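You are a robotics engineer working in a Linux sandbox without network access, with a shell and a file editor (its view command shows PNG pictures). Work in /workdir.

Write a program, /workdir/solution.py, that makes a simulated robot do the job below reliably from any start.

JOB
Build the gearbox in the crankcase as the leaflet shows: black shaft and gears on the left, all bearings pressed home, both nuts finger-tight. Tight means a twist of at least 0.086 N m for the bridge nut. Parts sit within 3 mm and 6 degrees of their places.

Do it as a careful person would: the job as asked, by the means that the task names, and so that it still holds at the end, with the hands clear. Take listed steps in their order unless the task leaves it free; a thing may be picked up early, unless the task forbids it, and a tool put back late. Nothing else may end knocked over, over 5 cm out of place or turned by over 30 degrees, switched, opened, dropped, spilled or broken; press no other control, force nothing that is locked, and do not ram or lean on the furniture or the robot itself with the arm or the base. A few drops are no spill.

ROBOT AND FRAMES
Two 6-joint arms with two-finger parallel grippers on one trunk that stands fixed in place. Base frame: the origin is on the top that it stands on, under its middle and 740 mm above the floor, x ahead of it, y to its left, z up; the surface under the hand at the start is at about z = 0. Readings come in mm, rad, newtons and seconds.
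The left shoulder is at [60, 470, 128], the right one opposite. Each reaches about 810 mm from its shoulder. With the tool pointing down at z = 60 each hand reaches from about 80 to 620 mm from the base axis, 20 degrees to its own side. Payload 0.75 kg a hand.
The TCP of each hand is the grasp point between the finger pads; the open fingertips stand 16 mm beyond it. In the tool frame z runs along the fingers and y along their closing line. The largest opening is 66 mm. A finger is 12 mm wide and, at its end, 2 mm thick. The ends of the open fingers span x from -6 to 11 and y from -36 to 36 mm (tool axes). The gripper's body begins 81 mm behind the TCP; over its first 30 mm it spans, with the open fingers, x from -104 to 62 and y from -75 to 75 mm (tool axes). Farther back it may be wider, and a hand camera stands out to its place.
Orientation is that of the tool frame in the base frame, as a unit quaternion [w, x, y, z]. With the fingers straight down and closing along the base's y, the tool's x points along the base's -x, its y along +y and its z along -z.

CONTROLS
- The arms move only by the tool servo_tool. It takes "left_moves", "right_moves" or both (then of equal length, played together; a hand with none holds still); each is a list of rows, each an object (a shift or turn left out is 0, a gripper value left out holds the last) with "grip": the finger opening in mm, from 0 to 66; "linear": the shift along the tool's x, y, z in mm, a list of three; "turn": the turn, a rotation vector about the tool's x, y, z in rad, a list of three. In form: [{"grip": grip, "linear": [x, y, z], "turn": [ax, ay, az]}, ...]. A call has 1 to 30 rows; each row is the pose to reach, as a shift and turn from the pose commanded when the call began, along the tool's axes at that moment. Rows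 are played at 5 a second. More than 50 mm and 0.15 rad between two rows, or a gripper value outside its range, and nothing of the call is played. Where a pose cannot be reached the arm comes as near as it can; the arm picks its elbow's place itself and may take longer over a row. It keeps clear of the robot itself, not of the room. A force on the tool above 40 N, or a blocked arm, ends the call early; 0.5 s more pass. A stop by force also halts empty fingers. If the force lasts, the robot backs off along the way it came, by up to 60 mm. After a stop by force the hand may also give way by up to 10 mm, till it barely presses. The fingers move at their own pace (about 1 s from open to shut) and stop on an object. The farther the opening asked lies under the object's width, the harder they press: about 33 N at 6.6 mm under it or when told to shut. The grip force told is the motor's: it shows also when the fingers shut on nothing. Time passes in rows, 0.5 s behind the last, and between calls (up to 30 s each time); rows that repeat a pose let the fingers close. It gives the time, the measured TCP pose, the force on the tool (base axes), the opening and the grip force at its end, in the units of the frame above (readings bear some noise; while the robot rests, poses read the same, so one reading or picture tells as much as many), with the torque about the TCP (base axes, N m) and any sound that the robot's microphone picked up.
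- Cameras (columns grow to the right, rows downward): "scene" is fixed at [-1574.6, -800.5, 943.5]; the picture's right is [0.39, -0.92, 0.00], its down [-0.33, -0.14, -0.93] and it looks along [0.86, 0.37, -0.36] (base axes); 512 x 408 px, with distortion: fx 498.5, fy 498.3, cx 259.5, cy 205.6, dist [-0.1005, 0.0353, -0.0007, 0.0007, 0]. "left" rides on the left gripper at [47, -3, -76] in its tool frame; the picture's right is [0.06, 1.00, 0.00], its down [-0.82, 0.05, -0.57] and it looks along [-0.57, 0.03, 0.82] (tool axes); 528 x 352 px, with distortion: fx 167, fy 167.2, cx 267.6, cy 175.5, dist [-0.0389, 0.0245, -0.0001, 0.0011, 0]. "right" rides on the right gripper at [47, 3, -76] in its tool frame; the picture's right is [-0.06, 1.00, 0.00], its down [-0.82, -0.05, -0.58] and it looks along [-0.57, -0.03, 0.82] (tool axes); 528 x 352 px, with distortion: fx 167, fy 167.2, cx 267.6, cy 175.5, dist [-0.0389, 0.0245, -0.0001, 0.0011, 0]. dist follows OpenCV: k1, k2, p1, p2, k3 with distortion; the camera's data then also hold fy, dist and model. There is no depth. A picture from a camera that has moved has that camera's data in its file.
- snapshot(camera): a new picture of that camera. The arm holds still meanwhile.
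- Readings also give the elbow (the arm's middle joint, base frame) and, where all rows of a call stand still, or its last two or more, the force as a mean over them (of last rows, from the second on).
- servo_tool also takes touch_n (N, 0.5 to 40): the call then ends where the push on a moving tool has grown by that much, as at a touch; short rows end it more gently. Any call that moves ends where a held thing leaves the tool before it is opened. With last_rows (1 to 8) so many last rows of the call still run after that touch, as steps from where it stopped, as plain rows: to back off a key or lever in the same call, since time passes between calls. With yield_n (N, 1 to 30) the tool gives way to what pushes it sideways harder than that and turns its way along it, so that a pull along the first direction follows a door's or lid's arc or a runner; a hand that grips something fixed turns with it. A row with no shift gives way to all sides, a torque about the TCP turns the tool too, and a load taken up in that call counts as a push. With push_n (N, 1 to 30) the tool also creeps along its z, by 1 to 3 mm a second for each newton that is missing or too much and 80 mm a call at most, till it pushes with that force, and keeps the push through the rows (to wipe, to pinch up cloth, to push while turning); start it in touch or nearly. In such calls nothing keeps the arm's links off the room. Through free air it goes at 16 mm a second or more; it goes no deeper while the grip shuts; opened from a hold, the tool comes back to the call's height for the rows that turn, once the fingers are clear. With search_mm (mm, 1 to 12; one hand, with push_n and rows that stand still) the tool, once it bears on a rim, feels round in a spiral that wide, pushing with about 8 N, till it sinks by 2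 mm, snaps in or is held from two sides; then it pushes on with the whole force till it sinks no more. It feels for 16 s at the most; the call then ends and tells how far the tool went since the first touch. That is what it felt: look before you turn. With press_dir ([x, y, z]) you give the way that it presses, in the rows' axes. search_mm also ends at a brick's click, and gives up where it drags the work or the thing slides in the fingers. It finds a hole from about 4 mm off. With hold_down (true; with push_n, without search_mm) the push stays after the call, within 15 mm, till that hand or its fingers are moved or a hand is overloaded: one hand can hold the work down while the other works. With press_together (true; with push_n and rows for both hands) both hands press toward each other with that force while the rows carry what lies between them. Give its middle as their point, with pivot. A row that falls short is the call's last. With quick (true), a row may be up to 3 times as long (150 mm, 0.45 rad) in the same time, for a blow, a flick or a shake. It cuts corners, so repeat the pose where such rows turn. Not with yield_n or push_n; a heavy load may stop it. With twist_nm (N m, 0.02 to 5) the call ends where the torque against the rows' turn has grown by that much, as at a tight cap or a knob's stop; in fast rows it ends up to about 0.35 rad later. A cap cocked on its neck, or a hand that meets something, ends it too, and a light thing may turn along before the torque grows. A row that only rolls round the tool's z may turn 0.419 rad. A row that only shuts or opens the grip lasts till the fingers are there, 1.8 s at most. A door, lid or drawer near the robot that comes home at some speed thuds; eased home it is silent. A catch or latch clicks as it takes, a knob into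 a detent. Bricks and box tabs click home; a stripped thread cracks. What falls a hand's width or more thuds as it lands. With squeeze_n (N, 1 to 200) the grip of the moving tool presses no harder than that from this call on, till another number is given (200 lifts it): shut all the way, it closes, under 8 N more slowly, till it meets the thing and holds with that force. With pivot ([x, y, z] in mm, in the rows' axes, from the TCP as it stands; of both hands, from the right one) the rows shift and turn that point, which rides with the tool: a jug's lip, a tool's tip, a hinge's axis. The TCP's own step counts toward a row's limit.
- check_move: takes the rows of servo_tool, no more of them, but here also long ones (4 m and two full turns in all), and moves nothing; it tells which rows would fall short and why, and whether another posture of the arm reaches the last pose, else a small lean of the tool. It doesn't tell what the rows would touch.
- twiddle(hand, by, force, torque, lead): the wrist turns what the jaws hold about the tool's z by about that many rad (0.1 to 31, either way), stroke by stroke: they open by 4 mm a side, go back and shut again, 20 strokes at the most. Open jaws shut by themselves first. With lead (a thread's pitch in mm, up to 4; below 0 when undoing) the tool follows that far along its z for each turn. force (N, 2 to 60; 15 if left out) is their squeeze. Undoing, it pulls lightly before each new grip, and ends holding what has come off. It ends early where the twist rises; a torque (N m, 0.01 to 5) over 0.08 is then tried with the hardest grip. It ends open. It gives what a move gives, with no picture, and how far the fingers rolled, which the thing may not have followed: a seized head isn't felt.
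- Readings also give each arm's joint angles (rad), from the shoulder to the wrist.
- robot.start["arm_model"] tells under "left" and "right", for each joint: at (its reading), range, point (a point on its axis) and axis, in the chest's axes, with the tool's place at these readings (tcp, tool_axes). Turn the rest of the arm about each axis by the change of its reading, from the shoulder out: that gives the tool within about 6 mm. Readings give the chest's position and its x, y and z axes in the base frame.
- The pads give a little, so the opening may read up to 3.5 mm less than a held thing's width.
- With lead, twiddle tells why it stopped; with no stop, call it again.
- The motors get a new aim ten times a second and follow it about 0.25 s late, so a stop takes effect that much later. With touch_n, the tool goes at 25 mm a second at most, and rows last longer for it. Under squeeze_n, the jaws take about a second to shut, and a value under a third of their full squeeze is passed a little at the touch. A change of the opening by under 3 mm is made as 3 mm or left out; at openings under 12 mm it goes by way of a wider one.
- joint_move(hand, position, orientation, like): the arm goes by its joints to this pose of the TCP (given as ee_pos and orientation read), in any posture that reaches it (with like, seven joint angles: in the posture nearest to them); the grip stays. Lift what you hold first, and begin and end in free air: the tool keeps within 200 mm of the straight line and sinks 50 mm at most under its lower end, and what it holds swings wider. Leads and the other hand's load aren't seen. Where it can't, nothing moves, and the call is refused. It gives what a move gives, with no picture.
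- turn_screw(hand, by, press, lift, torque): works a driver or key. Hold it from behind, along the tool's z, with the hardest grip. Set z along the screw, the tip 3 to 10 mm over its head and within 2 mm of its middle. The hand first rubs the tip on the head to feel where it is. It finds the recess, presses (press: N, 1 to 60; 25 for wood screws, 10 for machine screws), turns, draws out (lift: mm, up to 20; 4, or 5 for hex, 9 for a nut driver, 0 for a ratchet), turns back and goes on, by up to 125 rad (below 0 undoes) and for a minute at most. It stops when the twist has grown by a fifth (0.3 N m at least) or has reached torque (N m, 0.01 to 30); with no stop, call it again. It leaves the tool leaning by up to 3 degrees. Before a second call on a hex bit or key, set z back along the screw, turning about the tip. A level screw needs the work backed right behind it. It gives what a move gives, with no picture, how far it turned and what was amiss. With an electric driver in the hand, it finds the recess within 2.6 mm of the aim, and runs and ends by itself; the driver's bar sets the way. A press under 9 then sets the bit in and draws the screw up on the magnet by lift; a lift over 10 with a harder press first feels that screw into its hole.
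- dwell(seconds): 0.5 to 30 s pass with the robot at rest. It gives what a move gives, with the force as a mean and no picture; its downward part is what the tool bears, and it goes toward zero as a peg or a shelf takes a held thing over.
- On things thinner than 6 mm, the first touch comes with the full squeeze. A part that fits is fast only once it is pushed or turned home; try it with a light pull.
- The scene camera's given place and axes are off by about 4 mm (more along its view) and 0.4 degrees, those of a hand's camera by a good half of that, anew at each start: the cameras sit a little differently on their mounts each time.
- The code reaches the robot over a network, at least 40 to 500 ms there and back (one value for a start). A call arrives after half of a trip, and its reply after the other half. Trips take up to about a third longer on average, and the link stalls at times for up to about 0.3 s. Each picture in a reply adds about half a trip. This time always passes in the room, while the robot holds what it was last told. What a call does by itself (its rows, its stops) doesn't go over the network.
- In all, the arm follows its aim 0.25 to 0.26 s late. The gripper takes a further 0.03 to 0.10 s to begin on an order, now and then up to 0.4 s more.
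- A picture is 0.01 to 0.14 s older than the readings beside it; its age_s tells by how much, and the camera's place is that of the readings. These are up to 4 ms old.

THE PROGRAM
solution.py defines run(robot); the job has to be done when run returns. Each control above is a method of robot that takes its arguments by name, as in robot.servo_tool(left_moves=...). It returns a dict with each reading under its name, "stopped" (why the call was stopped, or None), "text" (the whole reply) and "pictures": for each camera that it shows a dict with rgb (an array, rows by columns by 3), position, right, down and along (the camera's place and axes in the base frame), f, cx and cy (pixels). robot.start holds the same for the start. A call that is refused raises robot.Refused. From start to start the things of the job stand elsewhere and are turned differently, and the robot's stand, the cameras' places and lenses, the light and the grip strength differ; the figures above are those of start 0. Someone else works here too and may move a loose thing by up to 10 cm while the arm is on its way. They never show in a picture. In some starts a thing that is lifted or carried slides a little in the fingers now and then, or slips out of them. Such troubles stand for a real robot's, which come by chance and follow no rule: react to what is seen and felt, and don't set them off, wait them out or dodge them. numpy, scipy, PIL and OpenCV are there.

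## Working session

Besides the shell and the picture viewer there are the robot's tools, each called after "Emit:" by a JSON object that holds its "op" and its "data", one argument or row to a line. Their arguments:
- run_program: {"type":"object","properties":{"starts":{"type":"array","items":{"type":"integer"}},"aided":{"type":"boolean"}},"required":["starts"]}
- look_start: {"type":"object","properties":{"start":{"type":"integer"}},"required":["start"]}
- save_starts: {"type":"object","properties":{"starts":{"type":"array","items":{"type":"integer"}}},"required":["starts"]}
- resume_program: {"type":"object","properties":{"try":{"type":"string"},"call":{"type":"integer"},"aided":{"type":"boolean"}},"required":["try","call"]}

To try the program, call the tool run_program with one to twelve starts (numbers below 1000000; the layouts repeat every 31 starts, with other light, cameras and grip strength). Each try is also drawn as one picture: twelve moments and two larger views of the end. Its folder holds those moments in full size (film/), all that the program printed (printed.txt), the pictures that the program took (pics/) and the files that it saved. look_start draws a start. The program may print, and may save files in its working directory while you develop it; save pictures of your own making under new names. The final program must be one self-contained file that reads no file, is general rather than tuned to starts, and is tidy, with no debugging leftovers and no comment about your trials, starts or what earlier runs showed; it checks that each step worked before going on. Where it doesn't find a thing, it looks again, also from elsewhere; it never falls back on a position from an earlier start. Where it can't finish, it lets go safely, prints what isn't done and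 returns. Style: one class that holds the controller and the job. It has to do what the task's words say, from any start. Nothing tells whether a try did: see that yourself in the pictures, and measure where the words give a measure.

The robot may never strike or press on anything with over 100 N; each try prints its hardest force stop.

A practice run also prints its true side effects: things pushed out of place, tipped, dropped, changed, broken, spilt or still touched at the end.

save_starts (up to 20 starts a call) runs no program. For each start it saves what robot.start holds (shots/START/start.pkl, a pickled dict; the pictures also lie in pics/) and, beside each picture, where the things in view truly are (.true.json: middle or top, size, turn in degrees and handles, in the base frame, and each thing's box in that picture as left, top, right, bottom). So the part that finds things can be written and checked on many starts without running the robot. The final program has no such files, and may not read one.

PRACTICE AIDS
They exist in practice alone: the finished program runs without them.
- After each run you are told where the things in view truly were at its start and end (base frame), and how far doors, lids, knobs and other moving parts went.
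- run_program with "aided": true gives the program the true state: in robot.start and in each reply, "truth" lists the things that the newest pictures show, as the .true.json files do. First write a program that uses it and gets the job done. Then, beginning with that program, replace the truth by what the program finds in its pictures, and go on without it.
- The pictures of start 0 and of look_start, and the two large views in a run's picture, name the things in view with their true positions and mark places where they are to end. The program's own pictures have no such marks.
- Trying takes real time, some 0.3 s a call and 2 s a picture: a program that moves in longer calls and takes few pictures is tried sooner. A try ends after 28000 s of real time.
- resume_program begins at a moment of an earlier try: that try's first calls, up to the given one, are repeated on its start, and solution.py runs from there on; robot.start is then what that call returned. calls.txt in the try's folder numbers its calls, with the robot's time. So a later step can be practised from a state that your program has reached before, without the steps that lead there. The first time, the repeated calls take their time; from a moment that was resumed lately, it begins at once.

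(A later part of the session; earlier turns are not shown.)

```bash
cd /workdir; head -c 29000 src/30_vision.py
```

```text
def camera_of(picture):
    return pose(picture["position"], square([picture["right"], picture["down"], picture["along"]]))


def distort(lens, points):
    k1, k2, p1, p2, k3 = lens.distortion
    x, y = points[..., 0], points[..., 1]
    r = x * x + y * y
    gain = 1 + r * (k1 + r * (k2 + r * k3))
    return np.stack([x * gain + 2 * p1 * x * y + p2 * (r + 2 * x * x),
                     y * gain + p1 * (r + 2 * y * y) + 2 * p2 * x * y], -1)


def project(view, points):
    local = carry(invert(view.camera), points)
    flat = np.clip(local[..., :2] / np.maximum(local[..., 2:], 1e-3), -2.5, 2.5)
    return distort(view.lens, flat) * view.lens.focal + view.lens.centre


def sample(view, image, points, outside=0.0):
    pixels = project(view, points).astype(np.float32)
    return cv2.remap(image, pixels[..., 0], pixels[..., 1], cv2.INTER_CUBIC, borderValue=(outside,) * 3)


def in_sight(view, points):
    """Whether these points fall in the picture and clear of the fingers."""
    pixels = np.rint(project(view, points)).astype(int)
    rows, columns = view.clear.shape
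    return view.clear[pixels[..., 1].clip(0, rows - 1), pixels[..., 0].clip(0, columns - 1)]


def unscreened(view, points):
    """Whether none of the gearbox's parts stands between these points and the camera."""
    sights = points[:, None] + unit(view.camera[:3, 3] - points)[:, None] * np.arange(4, 110, 5)[:, None]
    centres = sights.mean(0)
    near = gaps_from(centres, view.screens).min(1) < np.linalg.norm(sights - centres, axis=2).max()
    return (gaps_from(sights, view.screens[near]) > 0).all((0, 2))


def rays_to(view, points):
    return unit(carry(invert(view.camera), points))


def on_plane(camera, rays, frame):
    """Where the camera's rays meet the frame's xy plane, in that frame."""
    local = invert(frame) @ camera
    rays = rays @ local[:3, :3].T
    return local[:3, 3] - rays * (local[2, 3] / rays[..., 2:])


def radii(half, step):
    return np.linalg.norm(grid((0, 0, 0), half, step), axis=2)


def correlate(image, kernel):
    return cv2.filter2D(image, -1, kernel.astype(np.float32), borderType=cv2.BORDER_CONSTANT)


def summit(before, here, after):
    """How far from the middle one of three values the parabola through them peaks."""
    return (after - before) / np.maximum(4 * here - 2 * before - 2 * after, 1e-6)


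def peaks(score, points, floor, apart):
    """The score's local maxima over the floor, best first, as (score, point) to a fraction of a cell."""
    found = []
    is_peak = (score == ndimage.maximum_filter(score, apart)) & (score > floor)
    for i, j in np.argwhere(is_peak[1:-1, 1:-1]) + 1:
        point = points[i, j].copy()
        for di, dj in ((1, 0), (0, 1)):
            step = points[i + di, j + dj] - points[i, j]
            point += step * summit(score[i - di, j - dj], score[i, j], score[i + di, j + dj])
        found.append((float(score[i, j]), point))
    return sorted(found, key=lambda entry: -entry[0])


def channel(view, axis):
    return view.rgb @ np.float32(axis)


def log_colours(rgb):
    logs = np.log(rgb + 20)
    return np.dstack([logs.mean(2), logs[..., 0] - logs[..., 1], logs[..., 2] - logs[..., 1]])


def against_bench(rgb):
    """The picture's colours less those of the green bench around each pixel."""
    colours = log_colours(rgb)
    smooth = cv2.GaussianBlur(colours, (0, 0), 1.5)
    green = (smooth[..., 0] > 4.1) & (smooth[..., 1:].sum(2) < -.15) & (smooth[..., 1:] < (.05, 0)).all(2)
    typical = np.median(colours[green], 0) if green.sum() > 300 else np.float32([4.9, -.14, -.15])
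    bench = (np.abs(smooth - typical) < (.5, .06, .06)).all(2).astype(np.float32)[..., None]
    weight = cv2.GaussianBlur(bench, (0, 0), 20)[..., None]
    return colours - (cv2.GaussianBlur(colours * bench, (0, 0), 20) + .02 * typical) / (weight + .02)


def likeness(colours, pattern, window):
    """At each cell: the cosine between the colours under the window and the pattern, and their ratio."""
    colours, pattern = colours * COLOUR_WEIGHT, pattern * COLOUR_WEIGHT * window[..., None]
    common = sum(correlate(np.ascontiguousarray(colours[..., k]), pattern[..., k]) for k in range(3))
    power = np.maximum(correlate((colours ** 2).sum(2), window), 1e-3)
    own = (pattern ** 2).sum()
    return common / np.sqrt(power * own), common / own


def tinted(colours, tint):
    return np.float32(np.any([((colours > low) & (colours < high)).all(2) for low, high in tint], 0))


def seen_from_above(view, points):
    return in_sight(view, points) & (unit(points - view.camera[:3, 3])[..., 2] < -.6)


def rings_in(view, names, centre, half, step=1.4):
    """The ringed parts that lie flat within a square, as (name, score, frame)."""
    points = grid(np.add(centre, 9 * Z), half + 36, step)
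    colours, usable = sample(view, view.colours, points), seen_from_above(view, points)
    found = []
    for name in names:
        kind = PARTS[name]
        distance = radii(kind.radius + 2, step)
        pattern = np.full(distance.shape + (3,), SHADE, np.float32)
        for radius, colour in kind.bands[::-1]:
            pattern[distance < radius] = colour
        window = distance < kind.radius + 2
        score, strength = likeness(colours, cv2.GaussianBlur(pattern, (0, 0), 1.1 / step), window)
        whole = correlate(usable.astype(np.float32), window / window.sum()) > .9
        for value, point in peaks(score * whole * (strength > .5), points, .76, 9):
            top = pose(np.add(centre, Z * kind.height))
            point = carry(top, on_plane(view.camera, rays_to(view, point), top))
            found.append((name, value, resting(kind, np.r_[point[:2], centre[2]])))
    kept = []
    for name, value, frame in sorted(found, key=lambda entry: -entry[1] - .002 * PARTS[entry[0]].radius):
        if all(np.linalg.norm(frame[:2, 3] - other[:2, 3]) > .8 * (PARTS[name].radius + PARTS[rival].radius)
               for rival, _, other in kept):
            kept.append((name, value, frame))
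    return kept


def merit(view, points):
    """How well a view shows these points."""
    sight = points - view.camera[:3, 3]
    distance = np.linalg.norm(sight, axis=-1)
    return in_sight(view, points) * np.maximum(-sight[..., 2] / distance - .5, 0) * (250 / distance) ** 2


def fuse(views, tint, points):
    """The share of the views in which these points have that tint; NaN where fewer than two show them."""
    total, weight, count = np.zeros((3,) + points.shape[:-1], np.float32)
    for view in views:
        near = np.ix_(*map(np.unique, np.nonzero(np.abs(points - view.camera[:3, 3]).max(2) < 380)))
        if points[near].size:
            worth = merit(view, points[near])
            total[near] += worth * sample(view, tinted(view.colours, tint), points[near])
            weight[near] += worth
            count[near] += worth > 0
    return np.where(count > 1, total / (weight + 1e-9), np.nan)


def cross_section(kind, frame, points):
    """The points' distances from a part; under zero within it."""
    if not kind.length:
        return gaps_to(points, solids_of(kind, frame))
    sides = ConvexHull(carry(frame, kind.face[:, :3])[:, :2]).equations
    return (points[..., :2] @ sides[:, :2].T + sides[:, 2]).max(-1)


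def shapes_in(views, kind, tilt, points):
    """Where on a grid a part that rests at that tilt fills a patch of its tint, as (score, frame)."""
    yaws = np.arange(0, 3.1 if kind.length else 6.2 if tilt else .1, np.pi / 24)
    stances = [resting(kind, 0 * Z, yaw, tilt) for yaw in yaws]
    rise, size = 2 * middle(kind, stances[0])[2], np.hypot(kind.length / 2 + kind.radius, kind.height / 2) + 8
    levels = np.linspace(0, rise, 1 + 2 * max(1, int(rise / 14)))[1::2]
    slices, found = np.array([fuse(views, kind.tint, points + Z * level) for level in levels]), []
    surely, maybe = np.nan_to_num(slices), np.nan_to_num(slices, nan=1)
    for stance in stances:
        cuts = cross_section(kind, stance, np.array([grid(Z * level, size, MAP_STEP) for level in levels]))
        inside, around = (cuts < 0) & (radii(size, MAP_STEP) >= (0 if tilt else kind.bore)), (cuts > 2.5) & (cuts < 7)
        score = sum(map(correlate, surely, inside / inside.sum())) - sum(map(correlate, maybe, around / around.sum()))
        if score.max() > .4:
            found += [(value, shifted(stance, point)) for value, point in peaks(score, points, .4, 13)]
    return found


def brightening(pairs, points):
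    """How much brighter these points are in the later view of each pair than in the earlier one, from -1 to 1."""
    total, weight = np.zeros((2,) + points.shape[:-1], np.float32)
    for before, after in pairs:
        old, new = (np.log(sample(view, channel(view, LIGHT), points).clip(0) + 20) for view in (before, after))
        worth = merit(after, points) * in_sight(before, points)
        total += worth * np.clip((new - old - np.median((new - old)[worth > 0])) / .2, -1, 1)
        weight += worth
    return total / (weight + 1e-6)


def streaks_in(image, kind, points):
    """Where on a grid a shaft lies that shows as a gleam between its shadows, as (score, point, yaw)."""
    found = []
    for yaw in np.arange(72) * np.pi / 36:
        stance = resting(kind, 0 * Z, yaw, np.pi / 2)
        cuts = cross_section(kind, stance, grid(middle(kind, stance), kind.height / 2 + 10, MAP_STEP))
        inside, around = cuts < -2, (cuts > 0) & (cuts < 5)
        score = correlate(image, inside / inside.sum() - around / around.sum())
        found += [(value, point, yaw) for value, point in peaks(score, points, .3, 13)]
    return sorted(found, key=lambda entry: -entry[0])


def distinct(kind, shapes):
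    """The shapes, best first, without those that are much like a better one."""
    kept = []
    for score, frame in sorted(shapes, key=lambda shape: -shape[0]):
        if all(np.linalg.norm(middle(kind, frame) - middle(kind, other)) > 10 + kind.height / 4
               or frame[:3, 2] @ other[:3, 2] < .5 for other in kept):
            kept.append(frame)
            yield score, frame


def edges(view, image, points, normals, span):
    """For each point: how far along its normal the image rises most steeply, and how steeply."""
    steps = np.arange(-span, span + .1, .25)
    values = sample(view, image, points[:, None] + normals[:, None] * steps[:, None])
    slopes = ndimage.gaussian_filter1d(values, 1.3, axis=1, order=1, mode="nearest") * 4
    rows, best = np.arange(len(points)), slopes[:, 1:-1].argmax(1) + 1
    before, here, after = slopes[rows, best - 1], slopes[rows, best], slopes[rows, best + 1]
    offsets = steps[best] + .25 * summit(before, here, after)
    sound = (here >= before) & (here >= after) & in_sight(view, points)
    return np.where(sound, offsets, 0), np.where(sound, here, 0)


def ring_rays(view, ring, frame, span=1.75, count=32):
    """Rays to the middle line of a coloured ring that lies about in the frame's xy plane."""
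    axis, inner, outer = ring
    image, spokes = channel(view, axis), circle(count) @ frame[:3, :3].T
    inside, rise = edges(view, image, frame[:3, 3] + spokes * inner, spokes, span)
    outside, fall = edges(view, image, frame[:3, 3] + spokes * outer, -spokes, span)
    contrast = np.minimum(rise, fall)
    good = (contrast > max(3, .35 * np.percentile(contrast, 80))) & (np.abs(inside + outside) < 1.5)
    middle = (inner + inside + outer - outside) / 2
    return rays_to(view, frame[:3, 3] + spokes * middle[:, None])[good]


def robust(errors, scale):
    return 1 / np.sqrt(1 + (errors / scale) ** 2)


def plane_slopes(camera, points, normals, up=Z):
    """How points seen on a plane move along their normals when the camera shifts and turns."""
    sight = points - camera[:3, 3]
    along = normals - up * ((normals * sight).sum(1) / (sight @ up))[:, None]
    return np.c_[along, np.cross(sight, along)]


def fit_ring(view, ring, frame, restraint, spans=(2.5, 1.5, 1.5)):
    """The pose of a ring near the frame, and the share of it that shows there."""
    radius, start, change = (ring[1] + ring[2]) / 2, frame, np.zeros(6)
    for span in spans:
        rays = ring_rays(view, ring, frame, span)
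        if len(rays) < 12:
            return frame, 0.0
        for _ in range(4):
            seen = on_plane(view.camera, rays, frame)
            errors = np.linalg.norm(seen, axis=1) - radius
            along = plane_slopes(invert(frame) @ view.camera, seen, unit(seen))[:, :3]
            weights = robust(errors, .4) / .2
            slopes = np.r_[np.c_[along, np.cross(seen, along)] * weights[:, None], restraint]
            change += np.linalg.lstsq(slopes, np.r_[errors * weights, -restraint @ change], rcond=None)[0]
            frame = start @ pose(change[:3], turn(change[3:]))
    return frame, (np.abs(errors) < .45).sum() / 26


def meets(kind, eye, points):
    """Whether the lines of sight from the eye through these points meet a turned part (all in its frame)."""
    rays, hit = points - eye, np.zeros(points.shape[:-1], bool)
    nearest = -(rays[..., :2] @ eye[:2]) / (rays[..., :2] ** 2).sum(-1)
    for radius, top, bottom in sections(kind):
        ends = np.sort([(-depth - eye[2]) / (rays[..., 2] + 1e-9) for depth in (top, bottom)], 0)
        hit |= np.linalg.norm(eye[:2] + rays[..., :2] * np.clip(nearest, *ends)[..., None], axis=-1) < radius
    return hit


def turned_outline(kind, eye):
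    """Points on a turned part's outline as the eye sees it, and their outward normals (all in its frame)."""
    marks, bearing = [], np.arctan2(eye[1], eye[0])
    for radius, top, bottom in sections(kind):
        opened = np.arccos(min(1, radius / np.hypot(*eye[:2])))
        for side in (turn(Z * (bearing + opened))[:, 0], turn(Z * (bearing - opened))[:, 0]):
            marks += [np.r_[side * radius - Z * depth, side] for depth in np.arange(top + 1.5, bottom - 1, 2.5)]
        spokes = circle(int(3 * radius))
        for depth, way in ((top, Z), (bottom, -Z)):
            rim = spokes * radius - Z * depth
            across = unit(np.cross(np.cross(Z, spokes), rim - eye))
            marks += list(np.c_[rim, across * np.sign((across * (spokes + way)).sum(1))[:, None]])
    marks = np.array(marks)
    near, far = (meets(kind, eye, marks[:, :3] + beside * marks[:, 3:]) for beside in (.3, 2))
    return marks[~near & ~far]


def bore_outline(kind, eye):
    """The same for what shows through its bore."""
    spokes, depths = np.tile(circle(24), (2, 1)), np.repeat([.4, kind.height - .4], 24)
    rim = spokes * kind.bore - Z * depths[:, None]
    rays = rim - .3 * spokes - eye
    other_end = eye + rays * ((depths - kind.height - eye[2]) / rays[:, 2])[:, None]
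    return np.c_[rim, unit(np.cross(np.cross(Z, spokes), rays))][np.linalg.norm(other_end[:, :2], axis=1) < kind.bore]


def plate_outline(kind, eye):
    """The same for a plate: the foot of the walls that face the eye, and the top of the others."""
    normals = kind.face[:, 3:]
    points = kind.face[:, :3] - Z * kind.wall * (((eye - kind.face[:, :3]) * normals).sum(1) > 0)[:, None]
    return np.c_[points, unit(np.cross(np.cross(normals, Z), points - eye))]


def outline(view, kind, frame):
    eye = carry(invert(frame), view.camera[:3, 3])
    marks = turned_outline(kind, eye) if kind.face is None else plate_outline(kind, eye)
    if kind.bore:
        marks = np.r_[marks, bore_outline(kind, eye)]
    return carry(frame, marks[:, :3]), marks[:, 3:] @ frame[:3, :3].T


def shown_face(view, kind, frame):
    """The pose of that face of a ringed part which the view shows, if it shows one well."""
    facing = unit(view.camera[:3, 3] - middle(kind, frame)) @ frame[:3, 2]
    return frame @ pose(-Z * kind.height * (facing < 0)) if kind.rings and abs(facing) > .3 else None


def colour_edges(view, points, normals, span):
    """For each point: how far along its normal the colour changes most, and how much."""
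    steps = np.arange(-span - .5, span + .6, .25)
    line = points[:, None] + normals[:, None] * steps[:, None]
    rgb = sample(view, view.rgb, line).clip(0) + 20
    colours = rgb @ EDGE_AXES / rgb.mean((1, 2), keepdims=True)
    slopes = np.linalg.norm(ndimage.gaussian_filter1d(colours, 2, axis=1, order=1, mode="nearest"), axis=2) * 4
    best = (slopes * (1 - .3 * (steps / span) ** 2)).argmax(1).clip(1, len(steps) - 2)
    before, here, after = (slopes[np.arange(len(points)), best + k] for k in (-1, 0, 1))
    offsets = steps[best] + np.clip(.25 * summit(before, here, after), -.3, .3)
    return offsets, here * (np.abs(offsets) < span)


def outline_edges(view, kind, frame, span):
    """A row for each point of a part's outline that shows: how it moves with the part, the offset and the strength
    of the picture's edge there, and whether the part's tint lies within."""
    grain = max(1, np.linalg.norm(middle(kind, frame) - view.camera[:3, 3]) / 130)
    face = shown_face(view, kind, frame)
    if face is None:
        points, normals = outline(view, kind, frame)
        offsets, strength = colour_edges(view, points, normals * grain, span)
    else:
        (axis, inner, outer), spokes = kind.rings[0], circle(32) @ face[:3, :3].T
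        points, spokes = face[:3, 3] + np.r_[spokes * inner, spokes * outer], np.r_[spokes, -spokes]
        normals = unit(np.cross(np.cross(face[:3, 2], spokes), points - view.camera[:3, 3]))
        normals *= np.sign((normals * spokes).sum(1))[:, None]
        offsets, strength = edges(view, channel(view, axis) / view.rgb.mean(), points, normals * grain, span)
    filled = tinted(sample(view, view.colours, (points - 2 * normals)[None]), kind.tint)[0]
    shown = in_sight(view, points) & unscreened(view, points)
    points, normals = carry(invert(frame), points), normals @ frame[:3, :3] / grain
    return np.c_[normals, np.cross(points, normals), offsets, strength, filled][shown]


def fit_outline(views, kind, frame, restraint):
    """The pose near the frame at which a part's outline lies on the pictures' edges, and the share that does."""
    start, change = frame, np.zeros(6)
    for span in (4, 2.5, 1.5, 1.5) if len(views) == 1 else (6, 4, 2.5, 1.5, 1.5):
        rows = np.vstack([outline_edges(view, kind, frame, span) for view in views])
        if len(rows) < 12:
            return frame, 0.0
        slopes, (offsets, strength, filled), step = rows[:, :6], rows[:, 6:].T, np.zeros(6)
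        for _ in range(5):
            misses = offsets - slopes @ step
            weights = np.clip(strength / .08 - .2, 0, 1) * robust(misses, span / 4) ** 2
            step += np.linalg.lstsq(np.r_[slopes * weights[:, None], restraint],
                                    np.r_[misses * weights, -restraint @ (change + step)], rcond=None)[0]
        change += step
        frame = start @ pose(change[:3], turn(change[3:]))
    good, normals = (np.abs(misses) < .6) & (strength > .06), slopes[:, :3]
    some, whole = (part.T @ part + .2 * np.eye(3) for part in (normals[good], normals))
    weakest_way = np.linalg.eigvals(np.linalg.solve(whole, some)).real.min()
    return frame, (good.mean() + weakest_way) / 2 * min(1, .3 + filled.mean())


def restraint_of(frame, spread, pivot):
    """What a shift and turn in the frame cost, the spread being along and about the pivot's axes."""
    local = invert(pivot) @ frame
    rows = np.kron(np.eye(2), local[:3, :3])
    rows[:3, 3:] = np.cross(local[:3, 3], local[:3, :3].T).T
    return rows / np.array(spread)[:, None]


def best_fit(views, kind, frames, spread, pivot=None):
    """The pose of a part that is about in one of these frames, and how well it fits.

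    Poses far beyond the spread, or from frames after the first, have to fit clearly better."""
    if kind is PARTS["sprocket"]:
        frames = [frame @ pose(axes=turn(Z * quarter * np.pi / 26)) for frame in frames for quarter in (0, 1, -1, 2)]
    fits = []
    for index, (frame, slack) in enumerate([(frames[0], 1)] + [(frame, 5) for frame in frames]):
        restraint = restraint_of(frame, spread, pose(frame[:3, 3]) if pivot is None else pivot) / slack
        if kind.rings and len(views) == 1 and unit(carry(invert(frame), views[0].camera[:3, 3]))[2] > .45:
            rings = [fit_ring(views[0], ring, frame, restraint) for ring in kind.rings]
            fitted, share = max(rings, key=lambda fit: fit[1])
        else:
            fitted, share = fit_outline(views, kind, frame, restraint)
        fits.append((share - .1 * min(index, 2), fitted, share))
    return max(fits, key=lambda fit: fit[0])[1:]


def measure(view, kind, frames, spread, pivot=None):
    """That pose, if it fits well enough, else None."""
    fitted, share = best_fit([view], kind, frames, spread, pivot)
    return fitted if share > .42 else None


def agreement(views, kind, frame, spread):
    """A part's pose, put right in the clearest of the views, and how well two of them bear it out."""
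    clearest = sorted(views, key=lambda view: -merit(view, middle(kind, frame)))[:4]
    fitted, _ = best_fit(clearest, kind, [frame], spread)
    return fitted, sum(sorted(best_fit([view], kind, [fitted], SAME)[1] for view in clearest)[-2:]) / 2


def telling_image(view, kind):
    """The picture in the colour of a part's ring, or its colours and where they are the part's; NaN on the fingers."""
    if kind.rings:
        image = channel(view, kind.rings[0][0]) / view.rgb.mean()
    else:
        image = np.dstack([view.colours * COLOUR_WEIGHT, tinted(view.colours, kind.tint)])
    image = cv2.GaussianBlur(image, (0, 0), .8)
    image[~view.clear] = np.nan
    return image


def prominence(view, image, kind, frame, shifts):
    """How clearly a part's ring or outline stands out in that image, for each shift of its frame."""
    if kind.rings:
        face, (_, inner, outer) = shown_face(view, kind, frame), kind.rings[0]
        if face is None:
            return np.zeros(len(shifts))
        ring, *beside = (sample(view, image, shifts[:, None] + carry(face, circle(16) * radius))
                         for radius in ((inner + outer) / 2, inner - 2, outer + 2))
        return np.nan_to_num(np.clip((ring - np.maximum(*beside)) / .2, -.3, 1)).mean(1)
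    points, normals = (marks[np.linspace(0, len(marks) - 1, 24, dtype=int)] for marks in outline(view, kind, frame))
    inside, outside = (sample(view, image, shifts[:, None] + points + normals * step) for step in (-1.8, 2.5))
    contrast = np.minimum(np.linalg.norm((inside - outside)[..., :3], axis=2) / .3, 1)
    return np.nan_to_num(contrast * inside[..., 3] * (1 - outside[..., 3] / 2)).mean(1)


def strays_in(views, kind, point, half, solids, posts):
    """Where within half of a point a part shows that has come to rest on the solids or on a post, as (score, frame)."""
    size = half + np.hypot(kind.radius + kind.length / 2, kind.height / 2)
    cells = grid(point * (1, 1, 0), size, VOXEL)[:, :, None] + Z * np.arange(-10, 165, VOXEL)[:, None]
    within = (np.abs(cells - point)[..., :2].max(-1) < half) & (cells[..., 2] > 0) & (cells[..., 2] < 140)
    bulky = solids[(solids[:, 15] > 9) | (solids[:, 14] < 6) | (solids[:, 12] > 0)]
    gaps = np.array([gaps_to(layer, np.r_[bulky, [solid(pose(), 3000, 100)]]) for layer in cells])
    on_post = np.linalg.norm(cells[..., None, :2] - posts[:, :2], axis=-1).min(-1) < VOXEL
    images, found = [telling_image(view, kind) for view in views], []
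    for stance in stances(kind):
        free = within.copy()
        for *offset, size in np.unique(np.rint(carry_balls(stance, balls_of(kind)) / (VOXEL, VOXEL, VOXEL, 1)), axis=0):
            free &= np.roll(gaps > size - 1.3, -np.array(offset, int), (0, 1, 2))
        places = cells[free & (on_post | ~np.roll(free, 1, 2))]
        tiles = (places[:, :2] - cells[0, 0, 0, :2]) // 90 @ (1, 100)
        for tile in (places[tiles == number] for number in np.unique(tiles)):
            centre = tile.mean(0)
            scores = [prominence(view, image, kind, shifted(stance, centre), tile - centre)
                      for view, image in zip(views, images)]
            score = np.sort(scores, 0)[-3:].mean(0)
            found.append((score.max(), shifted(stance, tile[score.argmax()])))
    return found


def dark_dots(view, centre, half, floor=.78):
    """Bolt holes: dark dots on a light ground, on the level of the centre."""
    points, distance = grid(centre, half + 7, .6), radii(6, .6)
    grey = sample(view, channel(view, LIGHT), points)
    window = distance < 6
    dot = cv2.GaussianBlur((distance > 2.6).astype(np.float32), (0, 0), 1.2)
    dot = (dot - dot[window].mean()) * window
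    mean = correlate(grey, window / window.sum())
    spread = np.sqrt(np.maximum(correlate(grey * grey, window) - mean ** 2 * window.sum(), 1))
    common = correlate(grey, dot)
    score = common / spread / np.linalg.norm(dot) * (common / (dot ** 2).sum() > .3 * mean + 10)
    inside = (np.abs(points - centre).max(2) < half + .7) & in_sight(view, points)
    return [point for _, point in peaks(score * inside, points, floor, 13)]


def refine_camera(view, rays, points, spread):
    """The camera's pose that puts the rays on the points, within spread of its present one; the misses."""
    change, level = np.zeros(6), pose(Z * points[0, 2])
    for _ in range(8):
        camera = nudged(view.camera, change)
        seen = carry(level, on_plane(camera, rays, level))
        misses = np.linalg.norm(seen - points, axis=1)
        weights = np.tile(robust(misses, max(.4, 2 * np.median(misses))) / .2, 2)
        slopes = np.vstack([plane_slopes(camera, seen, np.tile(axis, (len(seen), 1))) for axis in (X, Y)])
        errors = (points - seen)[:, :2].T.ravel()
        change += np.linalg.lstsq(np.r_[slopes * weights[:, None], np.diag(1 / np.array(spread))],
                                  np.r_[errors * weights, -change / spread], rcond=None)[0]
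    return nudged(view.camera, change), misses


def match_bolt_holes(view, centre, half):
    """Finds the crankcase's pattern of holes unaided: its rough frame and {hole number: ray}, or None."""
    dots = np.array(dark_dots(view, np.r_[centre[:2], RIM_Z], half)[:40]).reshape(-1, 3)
    seen, model = dots[:, :2] @ (1, 1j), BOLT_HOLES @ (1, 1j)
    guesses = []
    for a, b in zip(*np.triu_indices(len(model), 1)):
        scales = (seen[None] - seen[:, None]) / (model[b] - model[a])
        for i, j in np.argwhere((np.abs(np.log(np.abs(scales) + 1e-9)) < .25) & (np.abs(np.angle(scales)) < .8)):
            gaps = np.abs((model - model[a])[:, None] * scales[i, j] + seen[i] - seen)
            guesses.append((np.exp(-(gaps.min(1) / 9) ** 2).sum(), gaps))
    for _, gaps in sorted(guesses, key=lambda guess: -guess[0])[:8]:
        holes = np.flatnonzero(gaps.min(1) < 14)
        if len(holes) < 5:
            continue
        matches = gaps.argmin(1)[holes]
        scale, origin = np.polyfit(model[holes], seen[matches], 1)
        case = pose((origin.real, origin.imag, 0), turn(Z * np.angle(scale)))
        rays = rays_to(view, dots[matches])
        _, misses = refine_camera(view, rays, bolt_holes(case)[holes], [40] * 3 + [.15] * 3)
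        if (misses < .8).sum() >= 5:
            return case, {hole: ray for hole, ray, miss in zip(holes, rays, misses) if miss < .8}
    return None


def bolt_holes(case):
    return carry(case, np.c_[BOLT_HOLES, np.full(len(BOLT_HOLES), RIM_Z)])


def track_bolt_holes(view, case, reach):
    """{hole number: ray} for the holes that show within reach of where they should."""
    rays = {}
    for number, hole in enumerate(bolt_holes(case)):
        sight = hole - view.camera[:3, 3]
        if unit(sight)[2] < -.5 and np.linalg.norm(sight) < 380 and in_sight(view, hole):
            dots = dark_dots(view, hole, reach)
            if dots:
                rays[number] = rays_to(view, dots[0])
    return rays


def clear_of(view, bodies):
    """Which pixels are well clear of the picture's border and of these convex bodies, given by their corners."""
    mask = np.ones(view.rgb.shape[:2], np.uint8)
    for corners in bodies:
        cv2.fillConvexPoly(mask, np.rint(cv2.convexHull(project(view, corners).astype(np.float32))).astype(np.int32), 0)
    mask[[0, -1]] = mask[:, [0, -1]] = 0
    return cv2.erode(mask, np.ones((5, 5), np.uint8)) > 0


def clear_of_fingers(view):
    both = carry(view.camera @ invert(true_mount(view.arm)), fingers(view.width))
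    return clear_of(view, [finger[first:first + 8] for finger in both for first in (0, 4, 8)])


class Failure(Exception):
    """A step that did not work, and how many of its attempts that uses up."""

    def __init__(self, text, weight=1):
        super().__init__(text)
        self.weight = weight
```

```bash
cd /workdir; tail -c +29001 src/30_vision.py; cat src/40* src/45* src/50*
```

```text
class Gearbox:
    """The controller of the two arms, and the job."""

    def __init__(self, robot):
        self.robot = robot
        self.arms = [self.new_arm(side) for side in ("left", "right")]
        self.case, self.case_views, self.snapped = None, [], False
        self.things, self.fitted, self.sightings, self.duds, self.leads = [], [], [], [], {}
        self.far_bench, self.walls = np.zeros(FAR_BENCH.shape[:2]), []
        self.note(robot.start)
        for arm in self.arms:
            arm.command = arm.angles.copy()
            arm.mount = invert(chain(arm, arm.angles)[0]) @ camera_of(robot.start["pictures"][arm.side])

    # Moving.

    def new_arm(self, side):
        model, chest = self.robot.start["arm_model"][side], np.round(self.robot.start["chest position"])
        points = np.array(model["point"])[JOINTS] + chest
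        return Record(side=side, sign=1 if side == "left" else -1, axes=unit(np.array(model["axis"])[JOINTS]),
                      points=points, zero=np.array(model["at"])[JOINTS], limits=np.array(model["range"])[JOINTS],
                      tool=pose(model["tcp"] + chest, square(model["tool_axes"])), shoulder=points[1],
                      calibration=np.zeros(len(CALIBRATION_SPREAD)), held=None, load=None, way=None, parked=False,
                      sense=np.sign(np.dot(model["axis"][6], model["tool_axes"][2])), tip=TIP * Z,
                      ways=np.zeros(6), steps=0, fix=pose(), midline=0.0)

    def note(self, reply):
        """Takes over a reply's readings; the tool's pose gives steadier angles than the joints' own."""
        for arm in self.arms:
            w, x, y, z = reply[arm.side + "_orientation"]
            tool = pose(reply[arm.side + "_ee_pos"], Rotation.from_quat([x, y, z, w]).as_matrix())
            angles = np.array(reply[arm.side + "_joint angles"])[JOINTS]
            solved = solve_chain(arm, tool, angles)
            arm.angles = angles if solved is None else solved
            arm.width = reply[arm.side + "_gripper_width"]
            arm.force = np.array(reply[arm.side + "_wrist_force"])

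    def call(self, control, **arguments):
        self.reply = getattr(self.robot, control)(**arguments)
        self.note(self.reply)
        self.snapped |= "snap" in self.reply["text"]
        return self.reply["stopped"]

    def play(self, arm, waypoints, grip=None, rest=1, stride=45.0, **options):
        """Commands the arm through these joint angles; gives the reason if it was stopped."""
        path, arm.steps = [arm.command], 0
        for goal in waypoints:
            path += list(np.linspace(path[-1], goal, rows_between(arm, path[-1], goal, stride) + 1)[1:])
        path = path[1:] or path
        for first in range(0, len(path), 20):
            chunk = path[first:first + 20] + [path[-1]] * (rest if first + 20 >= len(path) else 0)
            origin = invert(chain(arm, arm.command)[0])
            steps = [origin @ chain(arm, angles)[0] for angles in chunk]
            rows = [{"linear": step[:3, 3].tolist(), "turn": turn_vector(step[:3, :3]).tolist()} for step in steps]
            if grip is not None:
                rows = [dict(row, grip=float(grip)) for row in rows]
            stopped = self.call("servo_tool", **{arm.side + "_moves": rows}, **options)
            arm.command = arm.angles.copy() if stopped else chunk[-1]
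            if arm.load and arm.width < PARTS[arm.load.name].width - 5:
                raise Failure(f"the {self.lose(arm).name} slipped in the fingers")
            if stopped:
                return stopped
        return None

    def roll(self, arm, *angles, pace=.4, **options):
        """Turns the hand about its own axis to one angle after the other; gives the reason if it was stopped."""
        rows = [{"turn": [0, 0, part]} for start, end in zip((0, *angles), angles)
                for part in np.linspace(start, end, 2 + int(abs(end - start) / pace))[1:].tolist()]
        stopped = self.call("servo_tool", **{arm.side + "_moves": rows + rows[-1:]}, **options)
        arm.command = arm.angles.copy() if stopped else arm.command + np.eye(6)[5] * angles[-1] * arm.sense
        return stopped

    def reach(self, arm, goal):
        angles = joint_angles(arm, goal, 15)
        if angles is None:
            raise Failure(f"the {arm.side} arm is at the end of its reach")
        return angles

    def shift(self, arm, goal, force=(0, 0, 0), via=(), **options):
        """Moves to the goal, each joint being commanded past it by its friction and by what the force takes."""
        angles, start = self.reach(arm, goal), via[-1] if len(via) else arm.angles
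        tool, axes, points = chain(arm, angles)
        load = twists(axes, points, tool[:3, 3])[:3].T @ force / STIFFNESS
        ahead = angles + load - start
        lead = np.sign(ahead) * DEAD_BAND * (np.abs(ahead) > STILL)
        return self.play(arm, [*via, start + lead, angles + load + lead], **options)

    def steer(self, arm, goal, via=(), **options):
        """A move in free air, after which the way that each joint went tells where its command lies."""
        start = via[-1] if len(via) else arm.angles
        stopped = self.shift(arm, goal, via=via, **options)
        if not stopped and np.linalg.norm(arm.force * (.5, .5, 1)) > CONTACT:
            return "blocked"
        if not stopped:
            arm.ways = np.sign(arm.angles - start) * (np.abs(arm.angles - start) > 2 * STILL)
            arm.command = arm.angles + np.where(arm.ways, arm.ways * DEAD_BAND,
                                                np.clip(arm.command - arm.angles, -DEAD_BAND, DEAD_BAND))
        return stopped

    def lower(self, arm, goal, *heights, **options):
        """Comes down to these heights over the goal, step by step, and gives how far it is off the last.

        The joints keep their ways, so that their slack stays the same and the scatter of the steps averages out.
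        Waist and shoulder would lose a small turn in their friction; the other joints make up for them."""
        for height in heights:
            stop, start, steps = shifted(goal, Z * height), arm.angles, min(arm.steps + 1, 4)
            angles, shoulder = self.reach(arm, stop), self.reach(arm, goal)[1] - start[1]
            still, sinking = np.zeros(6, bool), shoulder > -3 * DEAD_BAND[1]
            still[0] = abs(angles[0] - start[0]) < (1.5 if steps == 1 else 4) * DEAD_BAND[0]
            still[1] = sinking and (angles[1] < start[1] if arm.ways[1] > 0 else shoulder < DEAD_BAND[1])
            tool, axes, points = chain(arm, angles + arm.calibration[5:11])
            slopes = twists(axes, points, carry(tool, arm.tip)) * np.array([1, 1, 1, 20, 20, 20])[:, None]
            angles[~still] += np.linalg.lstsq(slopes[:, ~still], slopes @ ((angles - start) * still), rcond=None)[0]
            ways = np.where(np.abs(angles - start) > REVERSAL, np.sign(angles - start), arm.ways)
            ways[1] = 1 if sinking else -1
            arm.ways = np.where(still, arm.ways, ways)
            held = np.r_[(arm.command[0] + start[0]) / 2, arm.command[1:]]
            self.play(arm, [np.where(still, held, angles + ways * DEAD_BAND)], **{"stride": 10, **options})
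            going = ((arm.angles - start) * ways > 2 * STILL) & ~still
            slack = arm.command - arm.angles
            error = ways * going * DEAD_BAND - slack
            arm.command = np.where(going | (DEAD_BAND < DEAD_BAND[0]), arm.command + error / np.r_[1, [steps] * 5],
                                   arm.angles + np.clip(slack, -DEAD_BAND, DEAD_BAND))
            arm.steps = steps
        return carry(self.tool(arm), arm.tip) - carry(stop, arm.tip)

    # Keeping clear.

    def fixtures(self):
        """The solids of the robot and the gearbox."""
        found = [solid(pose(600 * Z), 50, 600)] + ([] if self.case is None else case_solids(self.case))
        for arm in self.arms:
            foot = arm.shoulder * (1, 1, 0)
            found += [solid(pose(foot + 75 * Z), 115, 75), solid(pose(foot + 190 * Z), 85, 190)]
        return found + [body for thing in self.fitted for body in solids_of(PARTS[thing.name], thing.frame)]

    def solids(self, skip=None, walls=True):
        """All that stands on the bench, as far as it is known."""
        found = self.fixtures() + self.walls * walls
        for thing in self.things:
            if thing is not skip and not any(thing is arm.load for arm in self.arms):
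                found += solids_of(PARTS[thing.name], thing.frame)
        return np.array(found)

    def shape(self, arm, grip=None):
        """Balls that fill the hand and its load, in the tool's frame, while the fingers move to that opening."""
        if arm.load:
            return np.r_[hand_balls(arm.width), carry_balls(arm.held, balls_of(PARTS[arm.load.name]))]
        grip = arm.width if grip is None else grip
        widths = np.linspace(grip, arm.width, 1 + int((abs(grip - arm.width) + 17) / 20))
        return np.vstack([hand_balls(width) for width in widths])

    def raised(self, arm, angles, height):
        """The joint angles with the hand and its load over that height, drawn in if need be."""
        tool = true_tool(arm, angles)
        balls = carry_balls(tool, self.shape(arm))
        rise = max(0, height - (balls[:, 2] - balls[:, 3]).min())
        inward = unit((arm.shoulder - tool[:3, 3]) * (1, 1, 0))
        for drawn in range(0, 200, 20):
            found = joint_angles(arm, shifted(tool, Z * rise + inward * drawn))
            if found is not None:
                return found
        return angles

    def home(self, arm):
        return tool_pose(arm.shoulder * (1, 1, 0) + (270, -40 * arm.sign, 265), 0)

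    def route(self, arm, angles, gap, heights):
        """The stops of the lowest way to these joint angles that keeps its margin, which is less next to its ends."""
        def spare(via):
            stops = [arm.angles, *via, angles]
            path = np.vstack([np.linspace(a, b, 2 + rows_between(arm, a, b, 18)) for a, b in zip(stops, stops[1:])])
            gaps = np.array([gap(posture) for posture in path])
            places = np.array([chain(arm, posture)[0][:2, 3] for posture in path])
            margins = [gaps[end] - 2 + .15 * np.linalg.norm(places - places[end], axis=1) for end in (0, -1)]
            return (gaps - np.minimum(MARGIN, np.min(margins, 0))).min()

        routes = [[]] if len(heights) > 1 else []
        for height in heights:
            up, over = self.raised(arm, arm.angles, height), self.raised(arm, angles, height)
            routes += [[up], [over], [up, over]] if len(heights) > 1 else [[up, over]]
        routes.append([up, joint_angles(arm, self.home(arm)), over])
        via = next((route for route in routes if spare(route) > 0), None)
        return [stop for stop in (max(routes, key=spare) if via is None else via) for _ in range(2)]

    def travel(self, arm, goal, grip=None, room=-np.inf):
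        """Goes to a pose if it has that room, by a high way if the low one proves blocked; tells whether it did."""
        angles, shape = joint_angles(arm, goal), self.shape(arm, grip)
        solids = np.r_[self.solids(), [solid(pose(), 3000, 100)]]

        def gap(posture):
            return clearance(arm_balls(arm, posture, shape), solids)

        if angles is None or gap(angles) < room:
            return False
        for other in self.arms:
            if other is not arm and not other.parked:
                self.park(other)
        arm.parked = False
        return any(not self.steer(arm, goal, via=self.route(arm, angles, gap, heights), rest=3, grip=grip)
                   for heights in (ROUTE_HEIGHTS, ROUTE_HEIGHTS[-1:]))

    def park(self, arm):
        arm.parked = True
        self.travel(arm, self.home(arm))
        arm.parked = True

    # Looking and calibrating.

    def look(self, arm):
        """A new picture of the arm's camera, with where that camera truly is."""
        picture = self.robot.snapshot(camera=arm.side)["pictures"][arm.side]
        angles = solve_chain(arm, camera_of(picture) @ invert(arm.mount), arm.angles)
        if angles is not None:
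            arm.angles = angles
        lens = Record(focal=np.array([picture["f"], picture["fy"]]), centre=np.array([picture["cx"], picture["cy"]]),
                      distortion=picture["dist"])
        rgb = np.asarray(picture["rgb"], np.float32)
        view = Record(arm=arm, angles=arm.angles, width=arm.width, camera=true_camera(arm, arm.angles)[0],
                      lens=lens, rgb=rgb, colours=against_bench(rgb), screens=np.array(self.fixtures()))
        view.clear = clear_of_fingers(view)
        return view

    def look_from(self, arm, position, yaw, lean=0.0, roll=0.0):
        goal = tool_pose(position, yaw, lean) @ pose(axes=turn(X * roll))
        return self.look(arm) if self.travel(arm, goal) else None

    def record(self, view, marks, rays):
        """Keeps rays to bolt holes (by number) or parts for the calibration, and fits it anew."""
        if marks:
            self.sightings.append(Record(arm=view.arm, angles=view.angles, marks=marks, rays=np.array(rays)))
            self.calibrate()
            view.camera = true_camera(view.arm, view.angles)[0]

    def calibrate(self):
        """Fits both arms' errors and the places of the crankcase and the parts to all the sightings."""
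        size = len(CALIBRATION_SPREAD)
        parts = {id(mark): mark for seen in self.sightings for mark in seen.marks if isinstance(mark, Record)}
        columns = {key: 2 * size + 3 + 2 * index for index, key in enumerate(parts)}
        spread = np.r_[CALIBRATION_SPREAD, CALIBRATION_SPREAD, np.full(3 + 2 * len(parts), 1e3)]
        for scale in (8, 2, .8, .8):
            normal, pull = np.diag(spread ** -2), np.zeros(len(spread))
            pull[:2 * size] = -np.concatenate([arm.calibration for arm in self.arms]) / spread[:2 * size] ** 2
            holes = bolt_holes(self.case)
            for seen in self.sightings:
                camera, slopes = true_camera(seen.arm, seen.angles)
                points = np.array([mark.frame[:3, 3] if id(mark) in parts else holes[mark] for mark in seen.marks])
                rays = seen.rays @ camera[:3, :3].T
                hits = camera[:3, 3] + rays * ((points[:, 2] - camera[2, 3]) / rays[:, 2])[:, None]
                doubt = np.linalg.norm(hits - camera[:3, 3], axis=1) / -rays[:, 2] / 900 + .15
                weights = robust(np.linalg.norm(points - hits, axis=1), scale * doubt / .4) / doubt
                for axis in (0, 1):
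                    rows, first = np.zeros((len(points), len(spread))), 0 if seen.arm is self.arms[0] else size
                    rows[:, first:first + size] = plane_slopes(camera, hits, np.eye(3)[[axis] * len(hits)]) @ slopes
                    for row, mark, point in zip(rows, seen.marks, points):
                        if id(mark) in parts:
                            row[columns[id(mark)] + axis] = -1
                        else:
                            row[2 * size + axis] = -1
                            row[2 * size + 2] = -np.cross(Z, point - self.case[:3, 3])[axis]
                    rows *= weights[:, None]
                    normal += rows.T @ rows
                    pull += rows.T @ ((points - hits)[:, axis] * weights)
            change = np.linalg.solve(normal, pull)
            for index, arm in enumerate(self.arms):
                arm.calibration = arm.calibration + change[index * size:(index + 1) * size]
            x, y, yaw = change[2 * size:2 * size + 3]
            self.case = nudged(self.case, np.array([x, y, 0, 0, 0, yaw]))
            for key, part in parts.items():
                part.frame = shifted(part.frame, np.r_[change[columns[key]:columns[key] + 2], 0])

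    def sight_case(self, view):
        """Records the bolt holes that show in the view; gives their number."""
        if self.case is not None and sum(seen.arm is view.arm for seen in self.sightings) >= 3:
            rays = track_bolt_holes(view, self.case, 8)
        else:
            centre = np.r_[CASE_AHEAD, view.camera[1, 3], 0] if self.case is None else self.case[:3, 3]
            match = match_bolt_holes(view, centre, 230)
            if match is None:
                return 0
            rays = match[1]
            if self.case is None:
                self.case = match[0]
        self.record(view, list(rays), list(rays.values()))
        return len(rays)

    def sight_rings(self, view):
        """Lists the ringed parts that show in the view, and records them."""
        found = self.list_rings(view, RINGED)
        self.record(view, [thing for thing, _ in found], [rays_to(view, frame[:3, 3]) for _, frame in found])

    def find_case(self, arm):
        """Scans along the bench till the crankcase's holes show."""
        first = [] if self.case is None else [self.case[1, 3]] * 2
        for index, side in enumerate(first + [arm.sign * side for side in (60, -60, 180, 0, 120, -120, 260, -180)]):
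            for swing in (-.6, .9):
                view = self.look_at(np.array([CASE_AHEAD, side, RIM_Z]), arm.sign * swing * (1 + index % 2), [arm], 150)
                if view and self.sight_case(view):
                    return True
        return False

    def survey(self, arm):
        """Views of the crankcase and of the arm's half of the bench, with the wrist turned all ways."""
        if not self.find_case(arm):
            raise Failure("the crankcase was not found", ATTEMPTS // 2)
        views = []
        for stand in CASE_STANDS + BENCH_STANDS:
            ahead, side, swing, lean, roll = stand
            if stand in CASE_STANDS:
                point = carry(self.case, (ahead, arm.sign * side, RIM_Z))
                view = self.look_at(point, arm.sign * swing, [arm], 135, lean, arm.sign * roll)
            else:
                view = self.look_from(arm, (ahead, arm.sign * side, 170), arm.sign * swing, lean, arm.sign * roll)
            if view:
                self.sight_case(view)
                self.sight_rings(view)
                views.append(view)
        return views
```

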